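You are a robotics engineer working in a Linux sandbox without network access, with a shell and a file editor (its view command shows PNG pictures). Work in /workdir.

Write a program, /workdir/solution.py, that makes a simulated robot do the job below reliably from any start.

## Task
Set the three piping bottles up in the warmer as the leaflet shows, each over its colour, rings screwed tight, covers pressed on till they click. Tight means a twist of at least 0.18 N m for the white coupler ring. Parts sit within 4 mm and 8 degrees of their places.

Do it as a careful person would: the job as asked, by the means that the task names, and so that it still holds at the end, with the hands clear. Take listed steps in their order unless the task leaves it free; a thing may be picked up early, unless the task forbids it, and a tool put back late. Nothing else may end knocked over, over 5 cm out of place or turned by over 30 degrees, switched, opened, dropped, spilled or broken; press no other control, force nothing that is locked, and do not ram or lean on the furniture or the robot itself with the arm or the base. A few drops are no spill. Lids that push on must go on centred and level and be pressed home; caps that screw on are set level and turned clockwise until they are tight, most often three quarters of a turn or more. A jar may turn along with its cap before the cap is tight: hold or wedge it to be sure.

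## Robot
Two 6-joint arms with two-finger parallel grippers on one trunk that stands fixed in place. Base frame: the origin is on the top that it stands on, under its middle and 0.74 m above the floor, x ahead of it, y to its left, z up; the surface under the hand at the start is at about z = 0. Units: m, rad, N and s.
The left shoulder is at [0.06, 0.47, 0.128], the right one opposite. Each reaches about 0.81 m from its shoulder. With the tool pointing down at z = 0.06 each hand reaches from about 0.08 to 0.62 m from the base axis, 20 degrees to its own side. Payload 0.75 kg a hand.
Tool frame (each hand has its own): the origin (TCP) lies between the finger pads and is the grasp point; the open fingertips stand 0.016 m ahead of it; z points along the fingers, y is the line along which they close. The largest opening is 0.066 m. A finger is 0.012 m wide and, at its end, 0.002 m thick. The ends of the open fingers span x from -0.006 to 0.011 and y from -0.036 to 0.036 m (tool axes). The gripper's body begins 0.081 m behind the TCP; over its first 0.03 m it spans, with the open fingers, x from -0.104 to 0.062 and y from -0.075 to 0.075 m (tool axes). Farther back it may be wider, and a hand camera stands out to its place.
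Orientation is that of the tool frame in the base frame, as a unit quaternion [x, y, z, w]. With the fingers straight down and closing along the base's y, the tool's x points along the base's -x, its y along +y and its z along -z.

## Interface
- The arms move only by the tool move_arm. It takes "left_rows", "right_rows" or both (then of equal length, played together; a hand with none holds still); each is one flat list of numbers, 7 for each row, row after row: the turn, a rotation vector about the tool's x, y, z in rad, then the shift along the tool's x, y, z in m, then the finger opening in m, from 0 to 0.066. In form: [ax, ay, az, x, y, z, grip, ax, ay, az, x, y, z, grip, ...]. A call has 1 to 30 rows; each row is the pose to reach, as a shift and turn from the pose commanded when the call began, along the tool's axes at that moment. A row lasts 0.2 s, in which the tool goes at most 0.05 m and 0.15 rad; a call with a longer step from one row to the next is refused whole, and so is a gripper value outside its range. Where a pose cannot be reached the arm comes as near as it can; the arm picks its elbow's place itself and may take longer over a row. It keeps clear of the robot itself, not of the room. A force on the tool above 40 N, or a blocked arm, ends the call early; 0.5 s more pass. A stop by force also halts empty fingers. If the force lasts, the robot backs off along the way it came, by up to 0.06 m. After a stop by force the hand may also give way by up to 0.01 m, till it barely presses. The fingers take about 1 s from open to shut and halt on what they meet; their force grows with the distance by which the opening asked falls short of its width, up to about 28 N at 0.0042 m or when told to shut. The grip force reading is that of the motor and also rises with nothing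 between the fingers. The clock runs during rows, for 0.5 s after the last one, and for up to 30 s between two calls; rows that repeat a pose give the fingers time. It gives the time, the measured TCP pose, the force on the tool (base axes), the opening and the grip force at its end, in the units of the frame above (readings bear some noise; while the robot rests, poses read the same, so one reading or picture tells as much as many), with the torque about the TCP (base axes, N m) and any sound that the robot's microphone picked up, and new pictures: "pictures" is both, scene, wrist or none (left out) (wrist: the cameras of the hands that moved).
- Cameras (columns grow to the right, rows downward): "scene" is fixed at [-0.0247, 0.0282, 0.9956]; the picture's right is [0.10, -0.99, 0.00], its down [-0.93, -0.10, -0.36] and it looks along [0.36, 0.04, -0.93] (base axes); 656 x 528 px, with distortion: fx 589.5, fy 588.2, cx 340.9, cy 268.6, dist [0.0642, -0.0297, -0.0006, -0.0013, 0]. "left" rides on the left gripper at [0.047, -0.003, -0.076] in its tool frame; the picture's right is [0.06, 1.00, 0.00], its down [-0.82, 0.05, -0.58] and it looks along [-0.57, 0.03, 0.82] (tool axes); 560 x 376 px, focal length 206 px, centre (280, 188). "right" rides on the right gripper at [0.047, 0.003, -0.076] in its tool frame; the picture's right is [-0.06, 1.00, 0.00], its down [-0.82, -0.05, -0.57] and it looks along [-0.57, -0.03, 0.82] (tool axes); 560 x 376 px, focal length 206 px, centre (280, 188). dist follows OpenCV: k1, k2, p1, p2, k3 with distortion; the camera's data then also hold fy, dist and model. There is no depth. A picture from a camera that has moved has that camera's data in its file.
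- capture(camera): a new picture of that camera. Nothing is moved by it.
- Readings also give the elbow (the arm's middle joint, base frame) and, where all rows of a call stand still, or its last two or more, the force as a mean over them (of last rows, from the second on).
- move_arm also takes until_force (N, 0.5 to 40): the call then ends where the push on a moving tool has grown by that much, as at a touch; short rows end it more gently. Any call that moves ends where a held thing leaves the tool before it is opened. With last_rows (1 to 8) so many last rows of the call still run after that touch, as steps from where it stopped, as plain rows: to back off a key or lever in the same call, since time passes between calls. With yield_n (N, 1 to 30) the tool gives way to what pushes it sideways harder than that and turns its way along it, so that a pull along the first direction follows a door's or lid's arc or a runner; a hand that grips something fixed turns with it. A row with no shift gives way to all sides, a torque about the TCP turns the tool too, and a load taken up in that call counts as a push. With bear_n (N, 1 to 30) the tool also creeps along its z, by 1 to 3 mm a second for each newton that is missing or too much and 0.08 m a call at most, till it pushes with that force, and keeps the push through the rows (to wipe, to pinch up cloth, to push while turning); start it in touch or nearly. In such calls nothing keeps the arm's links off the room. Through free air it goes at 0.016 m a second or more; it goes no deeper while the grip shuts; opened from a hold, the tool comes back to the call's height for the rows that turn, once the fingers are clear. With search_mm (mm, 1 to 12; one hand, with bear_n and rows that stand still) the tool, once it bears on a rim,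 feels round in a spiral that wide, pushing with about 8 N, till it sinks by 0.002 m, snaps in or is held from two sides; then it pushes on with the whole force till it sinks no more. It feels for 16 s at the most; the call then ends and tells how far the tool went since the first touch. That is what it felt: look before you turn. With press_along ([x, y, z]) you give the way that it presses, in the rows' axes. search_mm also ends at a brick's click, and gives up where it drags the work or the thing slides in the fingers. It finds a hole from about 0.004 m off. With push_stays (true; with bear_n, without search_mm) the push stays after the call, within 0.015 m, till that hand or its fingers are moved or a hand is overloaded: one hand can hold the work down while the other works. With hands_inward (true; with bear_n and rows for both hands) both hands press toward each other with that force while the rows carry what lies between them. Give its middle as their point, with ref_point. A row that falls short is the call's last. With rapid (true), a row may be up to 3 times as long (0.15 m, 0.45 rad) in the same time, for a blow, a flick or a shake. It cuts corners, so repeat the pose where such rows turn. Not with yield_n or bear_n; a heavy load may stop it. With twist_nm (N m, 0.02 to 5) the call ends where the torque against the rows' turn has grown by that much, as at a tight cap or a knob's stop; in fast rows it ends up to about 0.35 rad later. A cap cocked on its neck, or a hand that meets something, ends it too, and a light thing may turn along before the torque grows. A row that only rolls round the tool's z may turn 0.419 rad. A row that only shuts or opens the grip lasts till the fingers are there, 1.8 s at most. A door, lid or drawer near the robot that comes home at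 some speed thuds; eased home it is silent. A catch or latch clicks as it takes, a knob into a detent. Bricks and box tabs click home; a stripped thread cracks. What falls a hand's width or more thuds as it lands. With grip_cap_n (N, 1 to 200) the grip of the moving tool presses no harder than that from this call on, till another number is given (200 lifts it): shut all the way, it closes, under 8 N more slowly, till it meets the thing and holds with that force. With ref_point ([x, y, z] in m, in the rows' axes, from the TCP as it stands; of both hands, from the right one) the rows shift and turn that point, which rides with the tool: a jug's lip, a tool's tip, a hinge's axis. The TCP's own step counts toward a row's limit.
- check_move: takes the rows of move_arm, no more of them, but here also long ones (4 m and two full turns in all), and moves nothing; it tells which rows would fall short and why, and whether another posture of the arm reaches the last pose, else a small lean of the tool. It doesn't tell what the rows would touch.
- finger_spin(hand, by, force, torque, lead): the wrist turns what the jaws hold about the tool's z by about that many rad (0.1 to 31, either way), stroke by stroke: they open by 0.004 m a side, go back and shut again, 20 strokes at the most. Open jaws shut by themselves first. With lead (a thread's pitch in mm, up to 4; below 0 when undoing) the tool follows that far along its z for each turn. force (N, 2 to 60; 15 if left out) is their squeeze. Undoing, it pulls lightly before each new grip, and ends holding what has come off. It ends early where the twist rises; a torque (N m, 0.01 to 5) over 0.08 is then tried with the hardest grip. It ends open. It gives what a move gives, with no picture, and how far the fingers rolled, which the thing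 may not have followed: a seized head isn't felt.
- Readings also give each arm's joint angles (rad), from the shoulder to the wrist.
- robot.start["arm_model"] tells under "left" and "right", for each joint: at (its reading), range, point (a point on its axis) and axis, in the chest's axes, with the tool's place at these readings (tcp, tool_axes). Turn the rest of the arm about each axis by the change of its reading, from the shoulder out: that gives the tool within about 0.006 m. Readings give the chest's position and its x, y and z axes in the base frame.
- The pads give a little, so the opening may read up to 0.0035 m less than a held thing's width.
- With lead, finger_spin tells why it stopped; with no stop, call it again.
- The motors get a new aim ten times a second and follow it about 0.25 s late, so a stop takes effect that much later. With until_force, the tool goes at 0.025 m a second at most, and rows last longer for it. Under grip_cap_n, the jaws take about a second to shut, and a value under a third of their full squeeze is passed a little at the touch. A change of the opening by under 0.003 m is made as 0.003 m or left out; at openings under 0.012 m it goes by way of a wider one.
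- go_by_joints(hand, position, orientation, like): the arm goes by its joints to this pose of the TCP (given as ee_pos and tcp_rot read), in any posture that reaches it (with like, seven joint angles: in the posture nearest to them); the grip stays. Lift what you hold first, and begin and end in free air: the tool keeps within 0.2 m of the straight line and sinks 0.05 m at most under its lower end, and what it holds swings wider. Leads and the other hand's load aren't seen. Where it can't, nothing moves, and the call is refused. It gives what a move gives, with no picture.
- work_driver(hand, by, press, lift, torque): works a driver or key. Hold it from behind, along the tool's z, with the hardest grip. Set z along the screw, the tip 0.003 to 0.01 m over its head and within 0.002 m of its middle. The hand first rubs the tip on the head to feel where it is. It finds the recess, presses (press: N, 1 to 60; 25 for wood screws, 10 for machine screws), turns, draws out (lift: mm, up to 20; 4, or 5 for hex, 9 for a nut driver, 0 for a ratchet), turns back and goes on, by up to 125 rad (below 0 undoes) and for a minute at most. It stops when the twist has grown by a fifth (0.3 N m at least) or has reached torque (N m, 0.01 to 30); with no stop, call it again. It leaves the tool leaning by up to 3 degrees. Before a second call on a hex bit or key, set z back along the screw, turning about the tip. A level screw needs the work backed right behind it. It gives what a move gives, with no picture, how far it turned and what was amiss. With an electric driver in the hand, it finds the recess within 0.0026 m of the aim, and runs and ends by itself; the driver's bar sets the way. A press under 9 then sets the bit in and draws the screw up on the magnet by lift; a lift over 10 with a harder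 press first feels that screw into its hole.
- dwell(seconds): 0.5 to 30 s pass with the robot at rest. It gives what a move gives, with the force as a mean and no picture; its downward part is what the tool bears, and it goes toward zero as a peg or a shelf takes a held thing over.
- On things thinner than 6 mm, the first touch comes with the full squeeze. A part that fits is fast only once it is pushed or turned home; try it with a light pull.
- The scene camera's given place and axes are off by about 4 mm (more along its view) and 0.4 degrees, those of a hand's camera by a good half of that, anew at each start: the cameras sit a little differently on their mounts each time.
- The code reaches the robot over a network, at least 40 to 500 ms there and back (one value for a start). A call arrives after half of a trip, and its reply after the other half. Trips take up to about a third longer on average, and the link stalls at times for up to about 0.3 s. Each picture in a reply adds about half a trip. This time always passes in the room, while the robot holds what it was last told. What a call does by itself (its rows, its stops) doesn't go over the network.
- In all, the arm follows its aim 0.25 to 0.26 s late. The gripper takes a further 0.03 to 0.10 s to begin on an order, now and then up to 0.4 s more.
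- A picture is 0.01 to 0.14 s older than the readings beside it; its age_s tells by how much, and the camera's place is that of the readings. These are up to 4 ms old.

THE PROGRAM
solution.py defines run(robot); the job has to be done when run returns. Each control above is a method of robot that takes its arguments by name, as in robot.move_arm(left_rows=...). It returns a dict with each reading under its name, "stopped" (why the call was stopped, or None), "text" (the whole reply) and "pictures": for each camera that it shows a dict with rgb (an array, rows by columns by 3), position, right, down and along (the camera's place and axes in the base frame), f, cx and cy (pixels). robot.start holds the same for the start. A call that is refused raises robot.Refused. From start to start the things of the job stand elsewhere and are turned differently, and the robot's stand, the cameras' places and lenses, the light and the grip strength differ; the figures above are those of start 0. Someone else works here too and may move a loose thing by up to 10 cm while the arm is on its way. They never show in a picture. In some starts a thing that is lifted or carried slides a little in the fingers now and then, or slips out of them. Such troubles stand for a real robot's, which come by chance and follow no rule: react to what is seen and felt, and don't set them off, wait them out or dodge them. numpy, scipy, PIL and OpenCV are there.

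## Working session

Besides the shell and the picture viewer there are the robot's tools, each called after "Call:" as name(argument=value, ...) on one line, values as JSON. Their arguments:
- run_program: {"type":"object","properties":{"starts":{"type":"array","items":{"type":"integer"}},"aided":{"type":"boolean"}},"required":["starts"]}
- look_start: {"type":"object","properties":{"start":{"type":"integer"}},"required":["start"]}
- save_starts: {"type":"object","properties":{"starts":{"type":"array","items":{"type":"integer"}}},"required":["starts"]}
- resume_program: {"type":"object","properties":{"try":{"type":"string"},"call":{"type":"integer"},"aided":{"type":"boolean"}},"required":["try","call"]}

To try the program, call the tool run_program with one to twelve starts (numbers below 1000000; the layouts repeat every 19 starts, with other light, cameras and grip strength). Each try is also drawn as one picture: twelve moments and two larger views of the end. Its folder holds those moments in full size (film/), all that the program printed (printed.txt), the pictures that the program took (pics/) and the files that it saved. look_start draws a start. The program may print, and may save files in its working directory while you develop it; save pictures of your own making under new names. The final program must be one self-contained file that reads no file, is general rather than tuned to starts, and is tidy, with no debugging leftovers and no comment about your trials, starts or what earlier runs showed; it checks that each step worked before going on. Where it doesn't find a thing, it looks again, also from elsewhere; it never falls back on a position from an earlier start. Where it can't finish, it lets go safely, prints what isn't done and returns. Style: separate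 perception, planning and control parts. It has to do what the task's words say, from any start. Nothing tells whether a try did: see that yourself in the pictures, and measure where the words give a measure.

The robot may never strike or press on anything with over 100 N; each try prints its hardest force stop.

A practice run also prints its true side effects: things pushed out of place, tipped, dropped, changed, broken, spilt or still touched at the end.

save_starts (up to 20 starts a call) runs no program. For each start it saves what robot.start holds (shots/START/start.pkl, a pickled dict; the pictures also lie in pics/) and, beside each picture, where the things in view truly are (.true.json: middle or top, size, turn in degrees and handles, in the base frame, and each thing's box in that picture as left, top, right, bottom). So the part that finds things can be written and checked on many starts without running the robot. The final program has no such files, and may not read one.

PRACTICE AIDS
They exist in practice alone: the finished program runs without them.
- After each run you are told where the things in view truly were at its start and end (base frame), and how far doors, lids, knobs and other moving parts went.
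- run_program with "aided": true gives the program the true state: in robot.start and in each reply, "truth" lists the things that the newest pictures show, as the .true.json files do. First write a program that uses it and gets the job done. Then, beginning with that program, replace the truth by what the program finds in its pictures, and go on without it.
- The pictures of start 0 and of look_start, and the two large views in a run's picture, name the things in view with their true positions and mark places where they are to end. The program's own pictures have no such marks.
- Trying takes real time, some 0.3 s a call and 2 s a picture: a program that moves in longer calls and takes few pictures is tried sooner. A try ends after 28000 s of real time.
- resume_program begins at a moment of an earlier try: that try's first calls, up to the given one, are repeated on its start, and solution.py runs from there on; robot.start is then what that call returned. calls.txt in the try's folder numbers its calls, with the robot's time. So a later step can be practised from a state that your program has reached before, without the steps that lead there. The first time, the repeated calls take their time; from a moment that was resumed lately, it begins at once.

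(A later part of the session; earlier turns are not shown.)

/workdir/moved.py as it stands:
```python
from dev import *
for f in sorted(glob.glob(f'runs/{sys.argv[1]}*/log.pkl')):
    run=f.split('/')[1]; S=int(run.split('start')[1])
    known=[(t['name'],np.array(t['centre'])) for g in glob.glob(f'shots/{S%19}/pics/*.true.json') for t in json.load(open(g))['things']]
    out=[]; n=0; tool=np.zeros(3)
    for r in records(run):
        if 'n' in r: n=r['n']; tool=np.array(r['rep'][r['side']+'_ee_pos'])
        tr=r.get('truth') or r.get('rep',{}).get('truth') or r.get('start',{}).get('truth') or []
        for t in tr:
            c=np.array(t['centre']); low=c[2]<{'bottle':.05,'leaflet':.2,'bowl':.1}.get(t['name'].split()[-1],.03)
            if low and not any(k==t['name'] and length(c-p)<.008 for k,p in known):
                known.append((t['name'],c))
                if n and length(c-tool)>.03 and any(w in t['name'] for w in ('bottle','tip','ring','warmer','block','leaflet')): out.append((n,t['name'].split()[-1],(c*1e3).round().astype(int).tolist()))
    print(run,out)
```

Call:
run_program(starts=[86,87,88,89,90,91,92,93,94,80,83], aided=true)

```text
start 86: the program ran to its end; ended at 989 s after 341 calls; force stops 0; side effects: none; picture: runs/021_start86/film.png
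truly, at the start (base frame, m): melt warmer middle [0.427, 0.062, 0.023], turned 144.0 degrees; orange piping bottle middle [0.267, 0.36, 0.046], turned 157.0 degrees; steel piping tip middle [0.205, 0.002, 0.021], turned -178.0 degrees; green piping bottle middle [0.425, 0.218, 0.046], turned -19.0 degrees; steel piping tip middle [0.121, -0.024, 0.021], turned -32.0 degrees; purple piping bottle middle [0.209, 0.095, 0.046], turned -166.0 degrees; steel piping tip middle [0.192, -0.145, 0.021], turned -95.0 degrees; white coupler ring middle [0.422, -0.096, 0.008], turned 95.0 degrees; black tip cover middle [0.312, -0.121, 0.01], turned -178.0 degrees; white coupler ring middle [0.542, -0.248, 0.008], turned 26.0 degrees; black tip cover middle [0.3, -0.26, 0.01], turned -26.0 degrees; white coupler ring middle [0.178, -0.216, 0.008], turned 31.0 degrees; black tip cover middle [0.277, -0.36, 0.01], turned 119.0 degrees; nozzle block middle [0.41, -0.21, 0.007], turned -90.0 degrees; leaflet middle [0.682, 0.04, 0.133], turned -93.0 degrees
truly, at the end (base frame, m): melt warmer middle [0.427, 0.062, 0.023], turned 144.0 degrees; orange piping bottle middle [0.487, 0.017, 0.06], turned -127.0 degrees; green piping bottle middle [0.427, 0.062, 0.06], turned -36.0 degrees; purple piping bottle middle [0.366, 0.106, 0.06], turned -128.0 degrees; steel piping tip middle [0.487, 0.018, 0.119], turned -58.0 degrees; white coupler ring middle [0.487, 0.017, 0.102], turned 67.0 degrees; black tip cover middle [0.427, 0.062, 0.132], turned -124.0 degrees; white coupler ring middle [0.366, 0.106, 0.102], turned 31.0 degrees; black tip cover middle [0.487, 0.018, 0.132], turned -87.0 degrees; white coupler ring middle [0.427, 0.062, 0.102], turned 80.0 degrees; black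 tip cover middle [0.366, 0.105, 0.132], turned -103.0 degrees
All three bottles are set up.

start 87: the program ran to its end; ended at 863 s after 322 calls; force stops 0; side effects: none; picture: runs/021_start87/film.png
truly, at the start (base frame, m): melt warmer middle [0.315, 0.093, 0.023], turned -91.0 degrees; orange piping bottle middle [0.455, 0.233, 0.046], turned -134.0 degrees; steel piping tip middle [0.343, 0.255, 0.021], turned 166.0 degrees; green piping bottle middle [0.368, 0.384, 0.046], turned -164.0 degrees; steel piping tip middle [0.508, -0.243, 0.021], turned -68.0 degrees; purple piping bottle middle [0.183, 0.103, 0.046], turned 167.0 degrees; steel piping tip middle [0.248, -0.212, 0.021], turned 81.0 degrees; white coupler ring middle [0.417, 0.055, 0.008], turned -77.0 degrees; black tip cover middle [0.208, -0.15, 0.01], turned 164.0 degrees; white coupler ring middle [0.5, -0.169, 0.008], turned 124.0 degrees; black tip cover middle [0.204, 0.04, 0.01], turned -100.0 degrees; white coupler ring middle [0.249, -0.3, 0.008], turned 86.0 degrees; black tip cover middle [0.302, -0.101, 0.01], turned 25.0 degrees; nozzle block middle [0.41, -0.16, 0.007], turned -90.0 degrees; leaflet middle [0.642, 0.223, 0.133], turned -101.0 degrees
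truly, at the end (base frame, m): melt warmer middle [0.315, 0.093, 0.023], turned -91.0 degrees; orange piping bottle middle [0.317, 0.167, 0.06], turned 179.0 degrees; steel piping tip middle [0.317, 0.167, 0.119], turned 60.0 degrees; green piping bottle middle [0.315, 0.093, 0.06], turned 86.0 degrees; steel piping tip middle [0.315, 0.093, 0.119], turned -28.0 degrees; purple piping bottle middle [0.313, 0.017, 0.06], turned 179.0 degrees; white coupler ring middle [0.317, 0.167, 0.102], turned -133.0 degrees; black tip cover middle [0.315, 0.093, 0.132], turned -93.0 degrees; white coupler ring middle [0.315, 0.093, 0.102], turned 142.0 degrees; black tip cover middle [0.313, 0.017, 0.132], turned 172.0 degrees; white coupler ring middle [0.313, 0.017, 0.102], turned 58.0 degrees; black tip cover middle [0.317, 0.167, 0.132], turned 17.0 degrees
All three bottles are set up.

start 88: the program ran to its end; ended at 933 s after 329 calls; force stops 0; side effects: none; picture: runs/021_start88/film.png
truly, at the start (base frame, m): melt warmer middle [0.217, 0.243, 0.023], turned 23.0 degrees; orange piping bottle middle [0.242, 0.481, 0.046], turned 34.0 degrees; steel piping tip middle [0.15, 0.092, 0.021], turned 176.0 degrees; green piping bottle middle [0.406, 0.22, 0.046], turned -91.0 degrees; steel piping tip middle [0.085, -0.218, 0.021], turned 99.0 degrees; purple piping bottle middle [0.316, 0.43, 0.046], turned -5.0 degrees; steel piping tip middle [0.133, -0.252, 0.021], turned -161.0 degrees; white coupler ring middle [0.127, -0.073, 0.008], turned 170.0 degrees; black tip cover middle [0.246, -0.06, 0.01], turned -172.0 degrees; white coupler ring middle [0.442, -0.313, 0.008], turned 55.0 degrees; black tip cover middle [0.264, 0.024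, 0.01], turned -153.0 degrees; white coupler ring middle [0.447, -0.134, 0.008], turned 53.0 degrees; black tip cover middle [0.319, 0.023, 0.01], turned 147.0 degrees; nozzle block middle [0.36, -0.21, 0.007], turned -90.0 degrees; leaflet middle [0.61, 0.141, 0.133], turned -101.0 degrees
truly, at the end (base frame, m): melt warmer middle [0.217, 0.243, 0.023], turned 23.0 degrees; orange piping bottle middle [0.148, 0.213, 0.06], turned -67.0 degrees; steel piping tip middle [0.217, 0.243, 0.119], turned -169.0 degrees; green piping bottle middle [0.217, 0.243, 0.06], turned -69.0 degrees; steel piping tip middle [0.286, 0.272, 0.119], turned 86.0 degrees; purple piping bottle middle [0.286, 0.272, 0.06], turned -70.0 degrees; steel piping tip middle [0.148, 0.213, 0.119], turned -95.0 degrees; white coupler ring middle [0.217, 0.243, 0.102], turned 170.0 degrees; black tip cover middle [0.286, 0.272, 0.132], turned 29.0 degrees; white coupler ring middle [0.148, 0.213, 0.102], turned 13.0 degrees; black tip cover middle [0.217, 0.243, 0.132], turned -166.0 degrees; white coupler ring middle [0.286, 0.272, 0.102], turned 168.0 degrees; black tip cover middle [0.148, 0.213, 0.132], turned -176.0 degrees
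Setback: the fingers did not take the tip
All three bottles are set up.

start 89: the program ran to its end; ended at 397 s after 124 calls; force stops 0; side effects: none; picture: runs/021_start89/film.png
truly, at the start (base frame, m): melt warmer middle [0.309, 0.014, 0.023], turned -78.0 degrees; orange piping bottle middle [0.276, 0.198, 0.046], turned 163.0 degrees; steel piping tip middle [0.076, -0.192, 0.021], turned -118.0 degrees; green piping bottle middle [0.168, 0.252, 0.046], turned -100.0 degrees; steel piping tip middle [0.519, -0.245, 0.021], turned -29.0 degrees; purple piping bottle middle [0.386, 0.208, 0.046], turned -134.0 degrees; steel piping tip middle [0.224, -0.242, 0.021], turned -148.0 degrees; white coupler ring middle [0.215, -0.434, 0.008], turned 112.0 degrees; black tip cover middle [0.402, -0.111, 0.01], turned 80.0 degrees; white coupler ring middle [0.201, 0.061, 0.008], turned -152.0 degrees; black tip cover middle [0.304, -0.273, 0.01], turned -93.0 degrees; white coupler ring middle [0.528, -0.4, 0.008], turned 55.0 degrees; black tip cover middle [0.181, -0.119, 0.01], turned -130.0 degrees; nozzle block middle [0.41, -0.26, 0.007], turned -90.0 degrees; leaflet middle [0.654, 0.071, 0.133], turned -94.0 degrees
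truly, at the end (base frame, m): melt warmer middle [0.309, 0.014, 0.023], turned -78.0 degrees; orange piping bottle middle [0.293, 0.088, 0.06], turned 102.0 degrees; steel piping tip middle [0.168, -0.027, 0.009], turned 136.0 degrees; green piping bottle middle [0.309, 0.015, 0.06], turned -78.0 degrees; steel piping tip middle [0.309, 0.015, 0.12], turned 2.0 degrees; purple piping bottle middle [0.325, -0.06, 0.06], turned -168.0 degrees; steel piping tip middle [0.325, -0.06, 0.12], turned -148.0 degrees; white coupler ring middle [0.215, -0.434, 0.008], turned 112.0 degrees; black tip cover middle [0.402, -0.111, 0.01], turned 80.0 degrees; white coupler ring middle [0.201, 0.061, 0.008], turned -152.0 degrees; black tip cover middle [0.304, -0.273, 0.01], turned -93.0 degrees; white coupler ring middle [0.528, -0.4, 0.008], turned 55.0 degrees; black tip cover middle [0.181, -0.119, 0.01], turned -130.0 degrees
Setback: the left arm was stopped: stopped in row 5 (left hand): the held thing left the tool; the commanded pose is now the measured one
Setback: the right arm was stopped: stopped in row 7 (right hand): the held thing left the tool; the commanded pose is now the measured one
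Setback: no way was found to bring a tip to its place
Setback: no way was found to bring a tip to its place
Setback: no way was found to bring a tip to its place
Setback: no way was found to bring a tip to its place
Setback: no way was found to bring a tip to its place
Setback: no way was found to bring a tip to its place
Setback: no way was found to bring a tip to its place
Setback: no way was found to bring a tip to its place
Setback: no way was found to bring a tip to its place
Setback: no way was found to bring a tip to its place
Not done: the tip at the orange place is not set; the ring at the orange place is not set; the cover at the orange place is not set; the ring at the green place is not set; the cover at the green place is not set; the ring at the purple place is not set; the cover at the purple place is not set

start 90: the program ran to its end; ended at 957 s after 329 calls; force stops 0; side effects: none; picture: runs/021_start90/film.png
truly, at the start (base frame, m): melt warmer middle [0.222, 0.01, 0.023], turned 16.0 degrees; orange piping bottle middle [0.303, 0.163, 0.046], turned 151.0 degrees; steel piping tip middle [0.069, -0.3, 0.021], turned -15.0 degrees; green piping bottle middle [0.271, 0.299, 0.046], turned -132.0 degrees; steel piping tip middle [0.284, -0.289, 0.021], turned 66.0 degrees; purple piping bottle middle [0.301, -0.155, 0.046], turned -42.0 degrees; steel piping tip middle [0.19, -0.102, 0.021], turned 106.0 degrees; white coupler ring middle [0.392, 0.145, 0.008], turned -135.0 degrees; black tip cover middle [0.258, -0.222, 0.01], turned -34.0 degrees; white coupler ring middle [0.427, -0.131, 0.008], turned -60.0 degrees; black tip cover middle [0.199, -0.405, 0.01], turned -110.0 degrees; white coupler ring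 middle [0.165, -0.186, 0.008], turned 12.0 degrees; black tip cover middle [0.221, -0.159, 0.01], turned 107.0 degrees; nozzle block middle [0.41, -0.26, 0.007], turned -90.0 degrees; leaflet middle [0.654, -0.049, 0.133], turned -96.0 degrees
truly, at the end (base frame, m): melt warmer middle [0.222, 0.011, 0.023], turned 16.0 degrees; orange piping bottle middle [0.15, -0.009, 0.06], turned -167.0 degrees; steel piping tip middle [0.15, -0.009, 0.119], turned -33.0 degrees; green piping bottle middle [0.222, 0.01, 0.06], turned -166.0 degrees; steel piping tip middle [0.222, 0.01, 0.119], turned 95.0 degrees; purple piping bottle middle [0.294, 0.031, 0.06], turned -77.0 degrees; steel piping tip middle [0.294, 0.03, 0.119], turned 73.0 degrees; white coupler ring middle [0.294, 0.031, 0.102], turned -162.0 degrees; black tip cover middle [0.222, 0.01, 0.132], turned -67.0 degrees; white coupler ring middle [0.222, 0.01, 0.102], turned -41.0 degrees; black tip cover middle [0.15, -0.009, 0.132], turned -46.0 degrees; white coupler ring middle [0.15, -0.009, 0.102], turned 13.0 degrees; black tip cover middle [0.294, 0.03, 0.132], turned 30.0 degrees
Setback: the cover cannot be set down as it is held
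All three bottles are set up.

start 91: the program ran to its end; ended at 887 s after 349 calls; force stops 0; side effects: none; picture: runs/021_start91/film.png
truly, at the start (base frame, m): melt warmer middle [0.361, 0.02, 0.023], turned -7.0 degrees; orange piping bottle middle [0.266, 0.257, 0.046], turned 31.0 degrees; steel piping tip middle [0.258, -0.253, 0.021], turned -25.0 degrees; green piping bottle middle [0.401, 0.131, 0.046], turned 65.0 degrees; steel piping tip middle [0.505, -0.19, 0.021], turned -145.0 degrees; purple piping bottle middle [0.198, 0.114, 0.046], turned -99.0 degrees; steel piping tip middle [0.115, -0.015, 0.021], turned 37.0 degrees; white coupler ring middle [0.503, -0.106, 0.008], turned 41.0 degrees; black tip cover middle [0.273, -0.341, 0.01], turned 60.0 degrees; white coupler ring middle [0.421, -0.088, 0.008], turned 164.0 degrees; black tip cover middle [0.179, 0.003, 0.01], turned 75.0 degrees; white coupler ring middle [0.257, -0.141, 0.008], turned 82.0 degrees; black tip cover middle [0.309, -0.149, 0.01], turned -16.0 degrees; nozzle block middle [0.41, -0.26, 0.007], turned -90.0 degrees; leaflet middle [0.65, 0.056, 0.133], turned -88.0 degrees
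truly, at the end (base frame, m): melt warmer middle [0.362, 0.02, 0.023], turned -7.0 degrees; orange piping bottle middle [0.287, 0.029, 0.06], turned -9.0 degrees; steel piping tip middle [0.436, 0.01, 0.119], turned -40.0 degrees; green piping bottle middle [0.362, 0.019, 0.06], turned 83.0 degrees; steel piping tip middle [0.362, 0.019, 0.119], turned -116.0 degrees; purple piping bottle middle [0.436, 0.01, 0.06], turned -8.0 degrees; steel piping tip middle [0.287, 0.029, 0.119], turned -10.0 degrees; white coupler ring middle [0.436, 0.01, 0.102], turned 12.0 degrees; black tip cover middle [0.436, 0.01, 0.132], turned -94.0 degrees; white coupler ring middle [0.362, 0.019, 0.102], turned 107.0 degrees; black tip cover middle [0.362, 0.019, 0.132], turned 121.0 degrees; white coupler ring middle [0.287, 0.029, 0.102], turned 114.0 degrees; black tip cover middle [0.287, 0.029, 0.132], turned -176.0 degrees
All three bottles are set up.

start 92: the program ran to its end; ended at 838 s after 319 calls; force stops 0; side effects: none; picture: runs/021_start92/film.png
truly, at the start (base frame, m): melt warmer middle [0.402, 0.008, 0.023], turned 1.0 degrees; orange piping bottle middle [0.218, 0.226, 0.046], turned -108.0 degrees; steel piping tip middle [0.354, -0.344, 0.021], turned -175.0 degrees; green piping bottle middle [0.334, 0.348, 0.046], turned 155.0 degrees; steel piping tip middle [0.438, 0.177, 0.021], turned 105.0 degrees; purple piping bottle middle [0.335, 0.204, 0.046], turned -170.0 degrees; steel piping tip middle [0.35, -0.123, 0.021], turned -164.0 degrees; white coupler ring middle [0.273, 0.101, 0.008], turned -104.0 degrees; black tip cover middle [0.357, 0.085, 0.01], turned 115.0 degrees; white coupler ring middle [0.197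, -0.359, 0.008], turned -83.0 degrees; black tip cover middle [0.291, -0.252, 0.01], turned -106.0 degrees; white coupler ring middle [0.189, 0.018, 0.008], turned -159.0 degrees; black tip cover middle [0.21, -0.127, 0.01], turned 2.0 degrees; nozzle block middle [0.41, -0.16, 0.007], turned -90.0 degrees; leaflet middle [0.659, 0.016, 0.133], turned -87.0 degrees
truly, at the end (base frame, m): melt warmer middle [0.402, 0.008, 0.023], turned 1.0 degrees; orange piping bottle middle [0.327, 0.007, 0.06], turned -90.0 degrees; green piping bottle middle [0.403, 0.008, 0.06], turned -180.0 degrees; steel piping tip middle [0.477, 0.009, 0.119], turned 99.0 degrees; purple piping bottle middle [0.477, 0.008, 0.06], turned -91.0 degrees; white coupler ring middle [0.477, 0.008, 0.102], turned -86.0 degrees; black tip cover middle [0.477, 0.009, 0.132], turned 106.0 degrees; white coupler ring middle [0.327, 0.007, 0.102], turned 41.0 degrees; black tip cover middle [0.403, 0.008, 0.132], turned -59.0 degrees; white coupler ring middle [0.403, 0.008, 0.102], turned -138.0 degrees; black tip cover middle [0.327, 0.006, 0.132], turned 173.0 degrees
All three bottles are set up.

start 93: the program ran to its end; ended at 801 s after 309 calls; force stops 0; side effects: none; picture: runs/021_start93/film.png
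truly, at the start (base frame, m): melt warmer middle [0.316, 0.194, 0.023], turned 169.0 degrees; orange piping bottle middle [0.178, 0.364, 0.046], turned -24.0 degrees; steel piping tip middle [0.356, -0.051, 0.021], turned -115.0 degrees; green piping bottle middle [0.305, 0.007, 0.046], turned 74.0 degrees; steel piping tip middle [0.14, -0.026, 0.021], turned -141.0 degrees; purple piping bottle middle [0.249, 0.336, 0.046], turned -33.0 degrees; steel piping tip middle [0.233, -0.273, 0.021], turned 99.0 degrees; white coupler ring middle [0.434, -0.023, 0.008], turned -88.0 degrees; black tip cover middle [0.138, -0.294, 0.01], turned -175.0 degrees; white coupler ring middle [0.191, -0.197, 0.008], turned 155.0 degrees; black tip cover middle [0.205, -0.349, 0.01], turned 34.0 degrees; white coupler ring middle [0.339, -0.136, 0.008], turned 173.0 degrees; black tip cover middle [0.282, -0.381, 0.01], turned 111.0 degrees; nozzle block middle [0.41, -0.26, 0.007], turned -90.0 degrees; leaflet middle [0.669, 0.1, 0.133], turned -77.0 degrees
truly, at the end (base frame, m): melt warmer middle [0.316, 0.193, 0.023], turned 169.0 degrees; orange piping bottle middle [0.39, 0.179, 0.06], turned -13.0 degrees; steel piping tip middle [0.317, 0.193, 0.119], turned -101.0 degrees; green piping bottle middle [0.316, 0.192, 0.06], turned 79.0 degrees; steel piping tip middle [0.39, 0.179, 0.119], turned -175.0 degrees; purple piping bottle middle [0.243, 0.206, 0.06], turned -11.0 degrees; white coupler ring middle [0.39, 0.179, 0.102], turned -87.0 degrees; black tip cover middle [0.39, 0.179, 0.132], turned -109.0 degrees; white coupler ring middle [0.243, 0.206, 0.102], turned 159.0 degrees; black tip cover middle [0.243, 0.206, 0.132], turned -113.0 degrees; white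 coupler ring middle [0.316, 0.192, 0.102], turned 117.0 degrees; black tip cover middle [0.317, 0.193, 0.132], turned -95.0 degrees
All three bottles are set up.

start 94: the program ran to its end; ended at 892 s after 343 calls; force stops 0; side effects: none; picture: runs/021_start94/film.png
truly, at the start (base frame, m): melt warmer middle [0.325, 0.047, 0.023], turned -86.0 degrees; orange piping bottle middle [0.203, -0.019, 0.046], turned -144.0 degrees; steel piping tip middle [0.425, -0.06, 0.021], turned 16.0 degrees; green piping bottle middle [0.265, 0.294, 0.046], turned -35.0 degrees; steel piping tip middle [0.203, -0.287, 0.021], turned 119.0 degrees; purple piping bottle middle [0.304, 0.388, 0.046], turned 107.0 degrees; steel piping tip middle [0.091, -0.281, 0.021], turned -130.0 degrees; white coupler ring middle [0.173, 0.047, 0.008], turned 84.0 degrees; black tip cover middle [0.444, -0.414, 0.01], turned 24.0 degrees; white coupler ring middle [0.475, 0.046, 0.008], turned -133.0 degrees; black tip cover middle [0.219, -0.124, 0.01], turned 72.0 degrees; white coupler ring middle [0.477, -0.342, 0.008], turned -155.0 degrees; black tip cover middle [0.261, -0.311, 0.01], turned -75.0 degrees; nozzle block middle [0.41, -0.26, 0.007], turned -90.0 degrees; leaflet middle [0.671, 0.015, 0.133], turned -89.0 degrees
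truly, at the end (base frame, m): melt warmer middle [0.325, 0.047, 0.023], turned -86.0 degrees; orange piping bottle middle [0.32, 0.121, 0.06], turned -179.0 degrees; green piping bottle middle [0.325, 0.046, 0.06], turned -88.0 degrees; steel piping tip middle [0.33, -0.028, 0.119], turned 31.0 degrees; purple piping bottle middle [0.331, -0.028, 0.06], turned 2.0 degrees; steel piping tip middle [0.325, 0.047, 0.119], turned -11.0 degrees; white coupler ring middle [0.32, 0.121, 0.102], turned 85.0 degrees; black tip cover middle [0.33, -0.028, 0.132], turned 146.0 degrees; white coupler ring middle [0.325, 0.046, 0.102], turned -132.0 degrees; black tip cover middle [0.325, 0.047, 0.132], turned 172.0 degrees; white coupler ring middle [0.331, -0.028, 0.102], turned -107.0 degrees; black tip cover middle [0.321, 0.121, 0.132], turned -162.0 degrees
Setback: the right arm was stopped: stopped in row 17 (right hand): the held thing left the tool; the commanded pose is now the measured one
Setback: the warmer is not to be seen where it was
All three bottles are set up.

start 80: the program ran to its end; ended at 832 s after 312 calls; force stops 0; side effects: none; picture: runs/021_start80/film.png
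truly, at the start (base frame, m): melt warmer middle [0.253, 0.228, 0.023], turned 178.0 degrees; orange piping bottle middle [0.506, 0.353, 0.046], turned -11.0 degrees; steel piping tip middle [0.235, 0.065, 0.021], turned -152.0 degrees; green piping bottle middle [0.263, 0.369, 0.046], turned 117.0 degrees; steel piping tip middle [0.31, 0.081, 0.021], turned 82.0 degrees; purple piping bottle middle [0.27, -0.016, 0.046], turned 44.0 degrees; steel piping tip middle [0.228, -0.145, 0.021], turned -150.0 degrees; white coupler ring middle [0.47, 0.112, 0.008], turned -61.0 degrees; black tip cover middle [0.47, -0.176, 0.01], turned -7.0 degrees; white coupler ring middle [0.37, -0.026, 0.008], turned 117.0 degrees; black tip cover middle [0.163, -0.276, 0.01], turned 100.0 degrees; white coupler ring middle [0.089, -0.04, 0.008], turned 17.0 degrees; black tip cover middle [0.173, 0.018, 0.01], turned 16.0 degrees; nozzle block middle [0.36, -0.16, 0.007], turned -90.0 degrees; stoneware mixing bowl middle [0.63, 0.65, 0.063], turned -90.0 degrees; leaflet middle [0.653, 0.176, 0.133], turned -90.0 degrees
truly, at the end (base frame, m): melt warmer middle [0.253, 0.228, 0.023], turned 178.0 degrees; orange piping bottle middle [0.328, 0.225, 0.06], turned 85.0 degrees; steel piping tip middle [0.328, 0.225, 0.119], turned -139.0 degrees; green piping bottle middle [0.253, 0.228, 0.06], turned 175.0 degrees; steel piping tip middle [0.253, 0.228, 0.119], turned 93.0 degrees; purple piping bottle middle [0.178, 0.231, 0.06], turned -5.0 degrees; steel piping tip middle [0.178, 0.231, 0.119], turned -149.0 degrees; white coupler ring middle [0.178, 0.231, 0.102], turned -58.0 degrees; black tip cover middle [0.253, 0.228, 0.132], turned -74.0 degrees; white coupler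 ring middle [0.328, 0.225, 0.102], turned 119.0 degrees; black tip cover middle [0.178, 0.231, 0.132], turned -114.0 degrees; white coupler ring middle [0.253, 0.228, 0.102], turned 4.0 degrees; black tip cover middle [0.328, 0.225, 0.132], turned -132.0 degrees
All three bottles are set up.

start 83: the program ran to its end; ended at 798 s after 290 calls; force stops 0; side effects: none; picture: runs/021_start83/film.png
truly, at the start (base frame, m): melt warmer middle [0.263, 0.192, 0.023], turned -171.0 degrees; orange piping bottle middle [0.383, 0.373, 0.046], turned -164.0 degrees; steel piping tip middle [0.252, -0.168, 0.021], turned 46.0 degrees; green piping bottle middle [0.273, -0.013, 0.046], turned -136.0 degrees; steel piping tip middle [0.245, -0.221, 0.021], turned -59.0 degrees; purple piping bottle middle [0.139, 0.051, 0.046], turned -20.0 degrees; steel piping tip middle [0.308, -0.191, 0.021], turned -24.0 degrees; white coupler ring middle [0.569, -0.176, 0.008], turned -172.0 degrees; black tip cover middle [0.363, 0.029, 0.01], turned -39.0 degrees; white coupler ring middle [0.226, 0.076, 0.008], turned -102.0 degrees; black tip cover middle [0.224, -0.277, 0.01], turned -58.0 degrees; white coupler ring middle [0.176, -0.145, 0.008], turned 72.0 degrees; black tip cover middle [0.458, -0.275, 0.01], turned 112.0 degrees; nozzle block middle [0.41, -0.16, 0.007], turned -90.0 degrees; leaflet middle [0.566, 0.181, 0.133], turned -88.0 degrees
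truly, at the end (base frame, m): melt warmer middle [0.263, 0.192, 0.023], turned -171.0 degrees; orange piping bottle middle [0.337, 0.203, 0.06], turned -174.0 degrees; steel piping tip middle [0.337, 0.202, 0.119], turned 77.0 degrees; green piping bottle middle [0.263, 0.191, 0.06], turned -175.0 degrees; steel piping tip middle [0.263, 0.192, 0.119], turned -62.0 degrees; purple piping bottle middle [0.189, 0.18, 0.06], turned 6.0 degrees; steel piping tip middle [0.189, 0.181, 0.119], turned 3.0 degrees; white coupler ring middle [0.189, 0.18, 0.102], turned -126.0 degrees; black tip cover middle [0.337, 0.202, 0.132], turned 37.0 degrees; white coupler ring middle [0.337, 0.203, 0.102], turned -86.0 degrees; black tip cover middle [0.263, 0.192, 0.132], turned -108.0 degrees; white coupler ring middle [0.263, 0.191, 0.102], turned 58.0 degrees; black tip cover middle [0.189, 0.181, 0.132], turned -62.0 degrees
All three bottles are set up.
```

```bash
cd /workdir && ls && wc -l src/*.py
```

```text
__pycache__
cal.pkl
dev.py
dig.py
ed.py
exp
ff.pkl
gl.pkl
mk.sh
mont.py
moved.py
old
pics
plot.py
runs
sag.pkl
shots
solution.py
src
start0
t_1.py
t_2.py
t_3.py
t_b.py
t_cal.py
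t_cov.py
t_d0.py
t_d1.py
t_d2.py
t_f.py
t_ff.py
t_ff2.py
t_ff3.py
t_g.py
t_l.py
t_m.py
t_p.py
t_plan.py
t_r.py
t_s.py
t_s2.py
t_s3.py
t_sag.py
t_sag2.py
t_tau.py
t_v.py
t_w.py
t_x.py
viz
wviews.pkl
   160 src/10_geometry.py
   325 src/20_shapes.py
   224 src/30_fitting.py
   137 src/40_calibration.py
    53 src/50_finding.py
   194 src/55_search.py
   117 src/58_workplace.py
   341 src/60_planning.py
   152 src/70_control.py
   355 src/80_skills.py
   169 src/90_job.py
  2227 total
```

```bash
cd /workdir && python3 dig.py 021; python3 moved.py 021
```

```text
021_start80 END 0 cpu 160.5 rss 225 F [(15, '58', 'lower'), (17, '198', 'lower')] 
     85:searching; score was 0.05; 85:NOT RECOGNISED; 86:searching; score was 0.13; 86:staging; 198:far 0.83 1mm 12deg; 198:MET A RIM; 263:far 0.97 2mm 6deg; 269:NOT IN PLACE
021_start83 END 0 cpu 153.8 rss 225 F [(12, '34', 'lower'), (13, '177', 'approach')] 
     256:staging
021_start86 END 0 cpu 154.8 rss 225 F [(13, '58', 'approach'), (14, '229', 'screw')] 
     45:MET A RIM; 53:GONE [('tip', array([120.8, -23.8,  20.5]))]; 90:searching; score was 0.03; 91:searching; score was 0.25; 95:far 0.69 7mm 5deg; 96:far 0.83 1mm 7deg; 97:far 0.89 2mm 7deg; 98:far 0.89 2mm 6deg; 99:far 0.88 2mm 7deg; 100:far 0.84 1mm 6deg
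021_start87 END 0 cpu 162.2 rss 225 F [(13, '188', 'approach'), (13, '189', 'lower')] 
     89:searching; score was 0.02; 90:searching; score was 0.02; 194:far 0.75 1mm 7deg; 194:MET A RIM; 281:staging; 306:NOT IN PLACE
021_start88 END 0 cpu 181.7 rss 225 F [(14, '179', 'approach'), (15, '105', 'lower')] 
     76:SETBACK the fingers did not take the tip; 84:warmer off by 0.2557694436820151 0.014709557222358772; 84:staging; 107:staging; 211:staging
021_start89 END 7 cpu 141.9 rss 225 F [(11, '57', 'lower'), (13, '34', 'lower')] 
     41:stopped in row 5 (left hand): the held thing left the tool; the commanded pose is now the ; 41:SETBACK the left arm was stopped: stopped in row 5 (left hand): the he; 50:warmer off by 0.22721245864852 0.017336480988596536; 93:stopped in row 7 (right hand): the held thing left the tool; the commanded pose is now the; 93:SETBACK the right arm was stopped: stopped in row 7 (right hand): the ; 117:SETBACK no way was found to bring a tip to its place; 119:SETBACK no way was found to bring a tip to its place; 119:SETBACK no way was found to bring a tip to its place
021_start90 END 0 cpu 172.1 rss 225 F [(14, '87', 'lower'), (15, '33', 'lower')] 
     33:MET A RIM; 47:far 0.74 4mm 1deg; 278:staging; 284:SETBACK the cover cannot be set down as it is held; 292:staging
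021_start91 END 0 cpu 172.5 rss 224 F [(14, '253', 'holds_tight'), (15, '215', 'screw')] 
     147:MET A RIM; 151:far 0.58 0mm 7deg; 151:MET A RIM; 205:MET A RIM; 310:staging
021_start92 END 0 cpu 154.7 rss 225 F [(15, '56', 'lower'), (16, '55', 'lower')] 
     
021_start93 END 0 cpu 157.5 rss 225 F [(14, '74', 'approach'), (14, '95', 'put_on_table')] 
     61:searching; score was 0.03; 86:staging; 271:staging
021_start94 END 0 cpu 168.2 rss 226 F [(12, '81', 'lower'), (13, '80', 'lower')] 
     54:far 0.75 4mm 1deg; 78:far 0.64 4mm 7deg; 98:searching; score was 0.04; 99:searching; score was 0.09; 236:stopped in row 17 (right hand): the held thing left the tool; the commanded pose is now th; 236:SETBACK the right arm was stopped: stopped in row 17 (right hand): the; 285:SETBACK the warmer is not to be seen where it was; 302:staging
021_start80 [(85, 'tip', [202, -219, 21]), (86, 'tip', [198, -231, 21])]
021_start83 []
021_start86 [(90, 'tip', [142, -178, 21])]
021_start87 [(89, 'tip', [550, -310, 21]), (90, 'tip', [558, -322, 21])]
021_start88 []
021_start89 [(93, 'tip', [168, -27, 9])]
021_start90 []
021_start91 []
021_start92 []
021_start93 [(61, 'tip', [99, 16, 21])]
021_start94 [(98, 'ring', [488, -396, 8]), (99, 'ring', [493, -421, 8]), (236, 'cover', [510, -107, 10])]
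```

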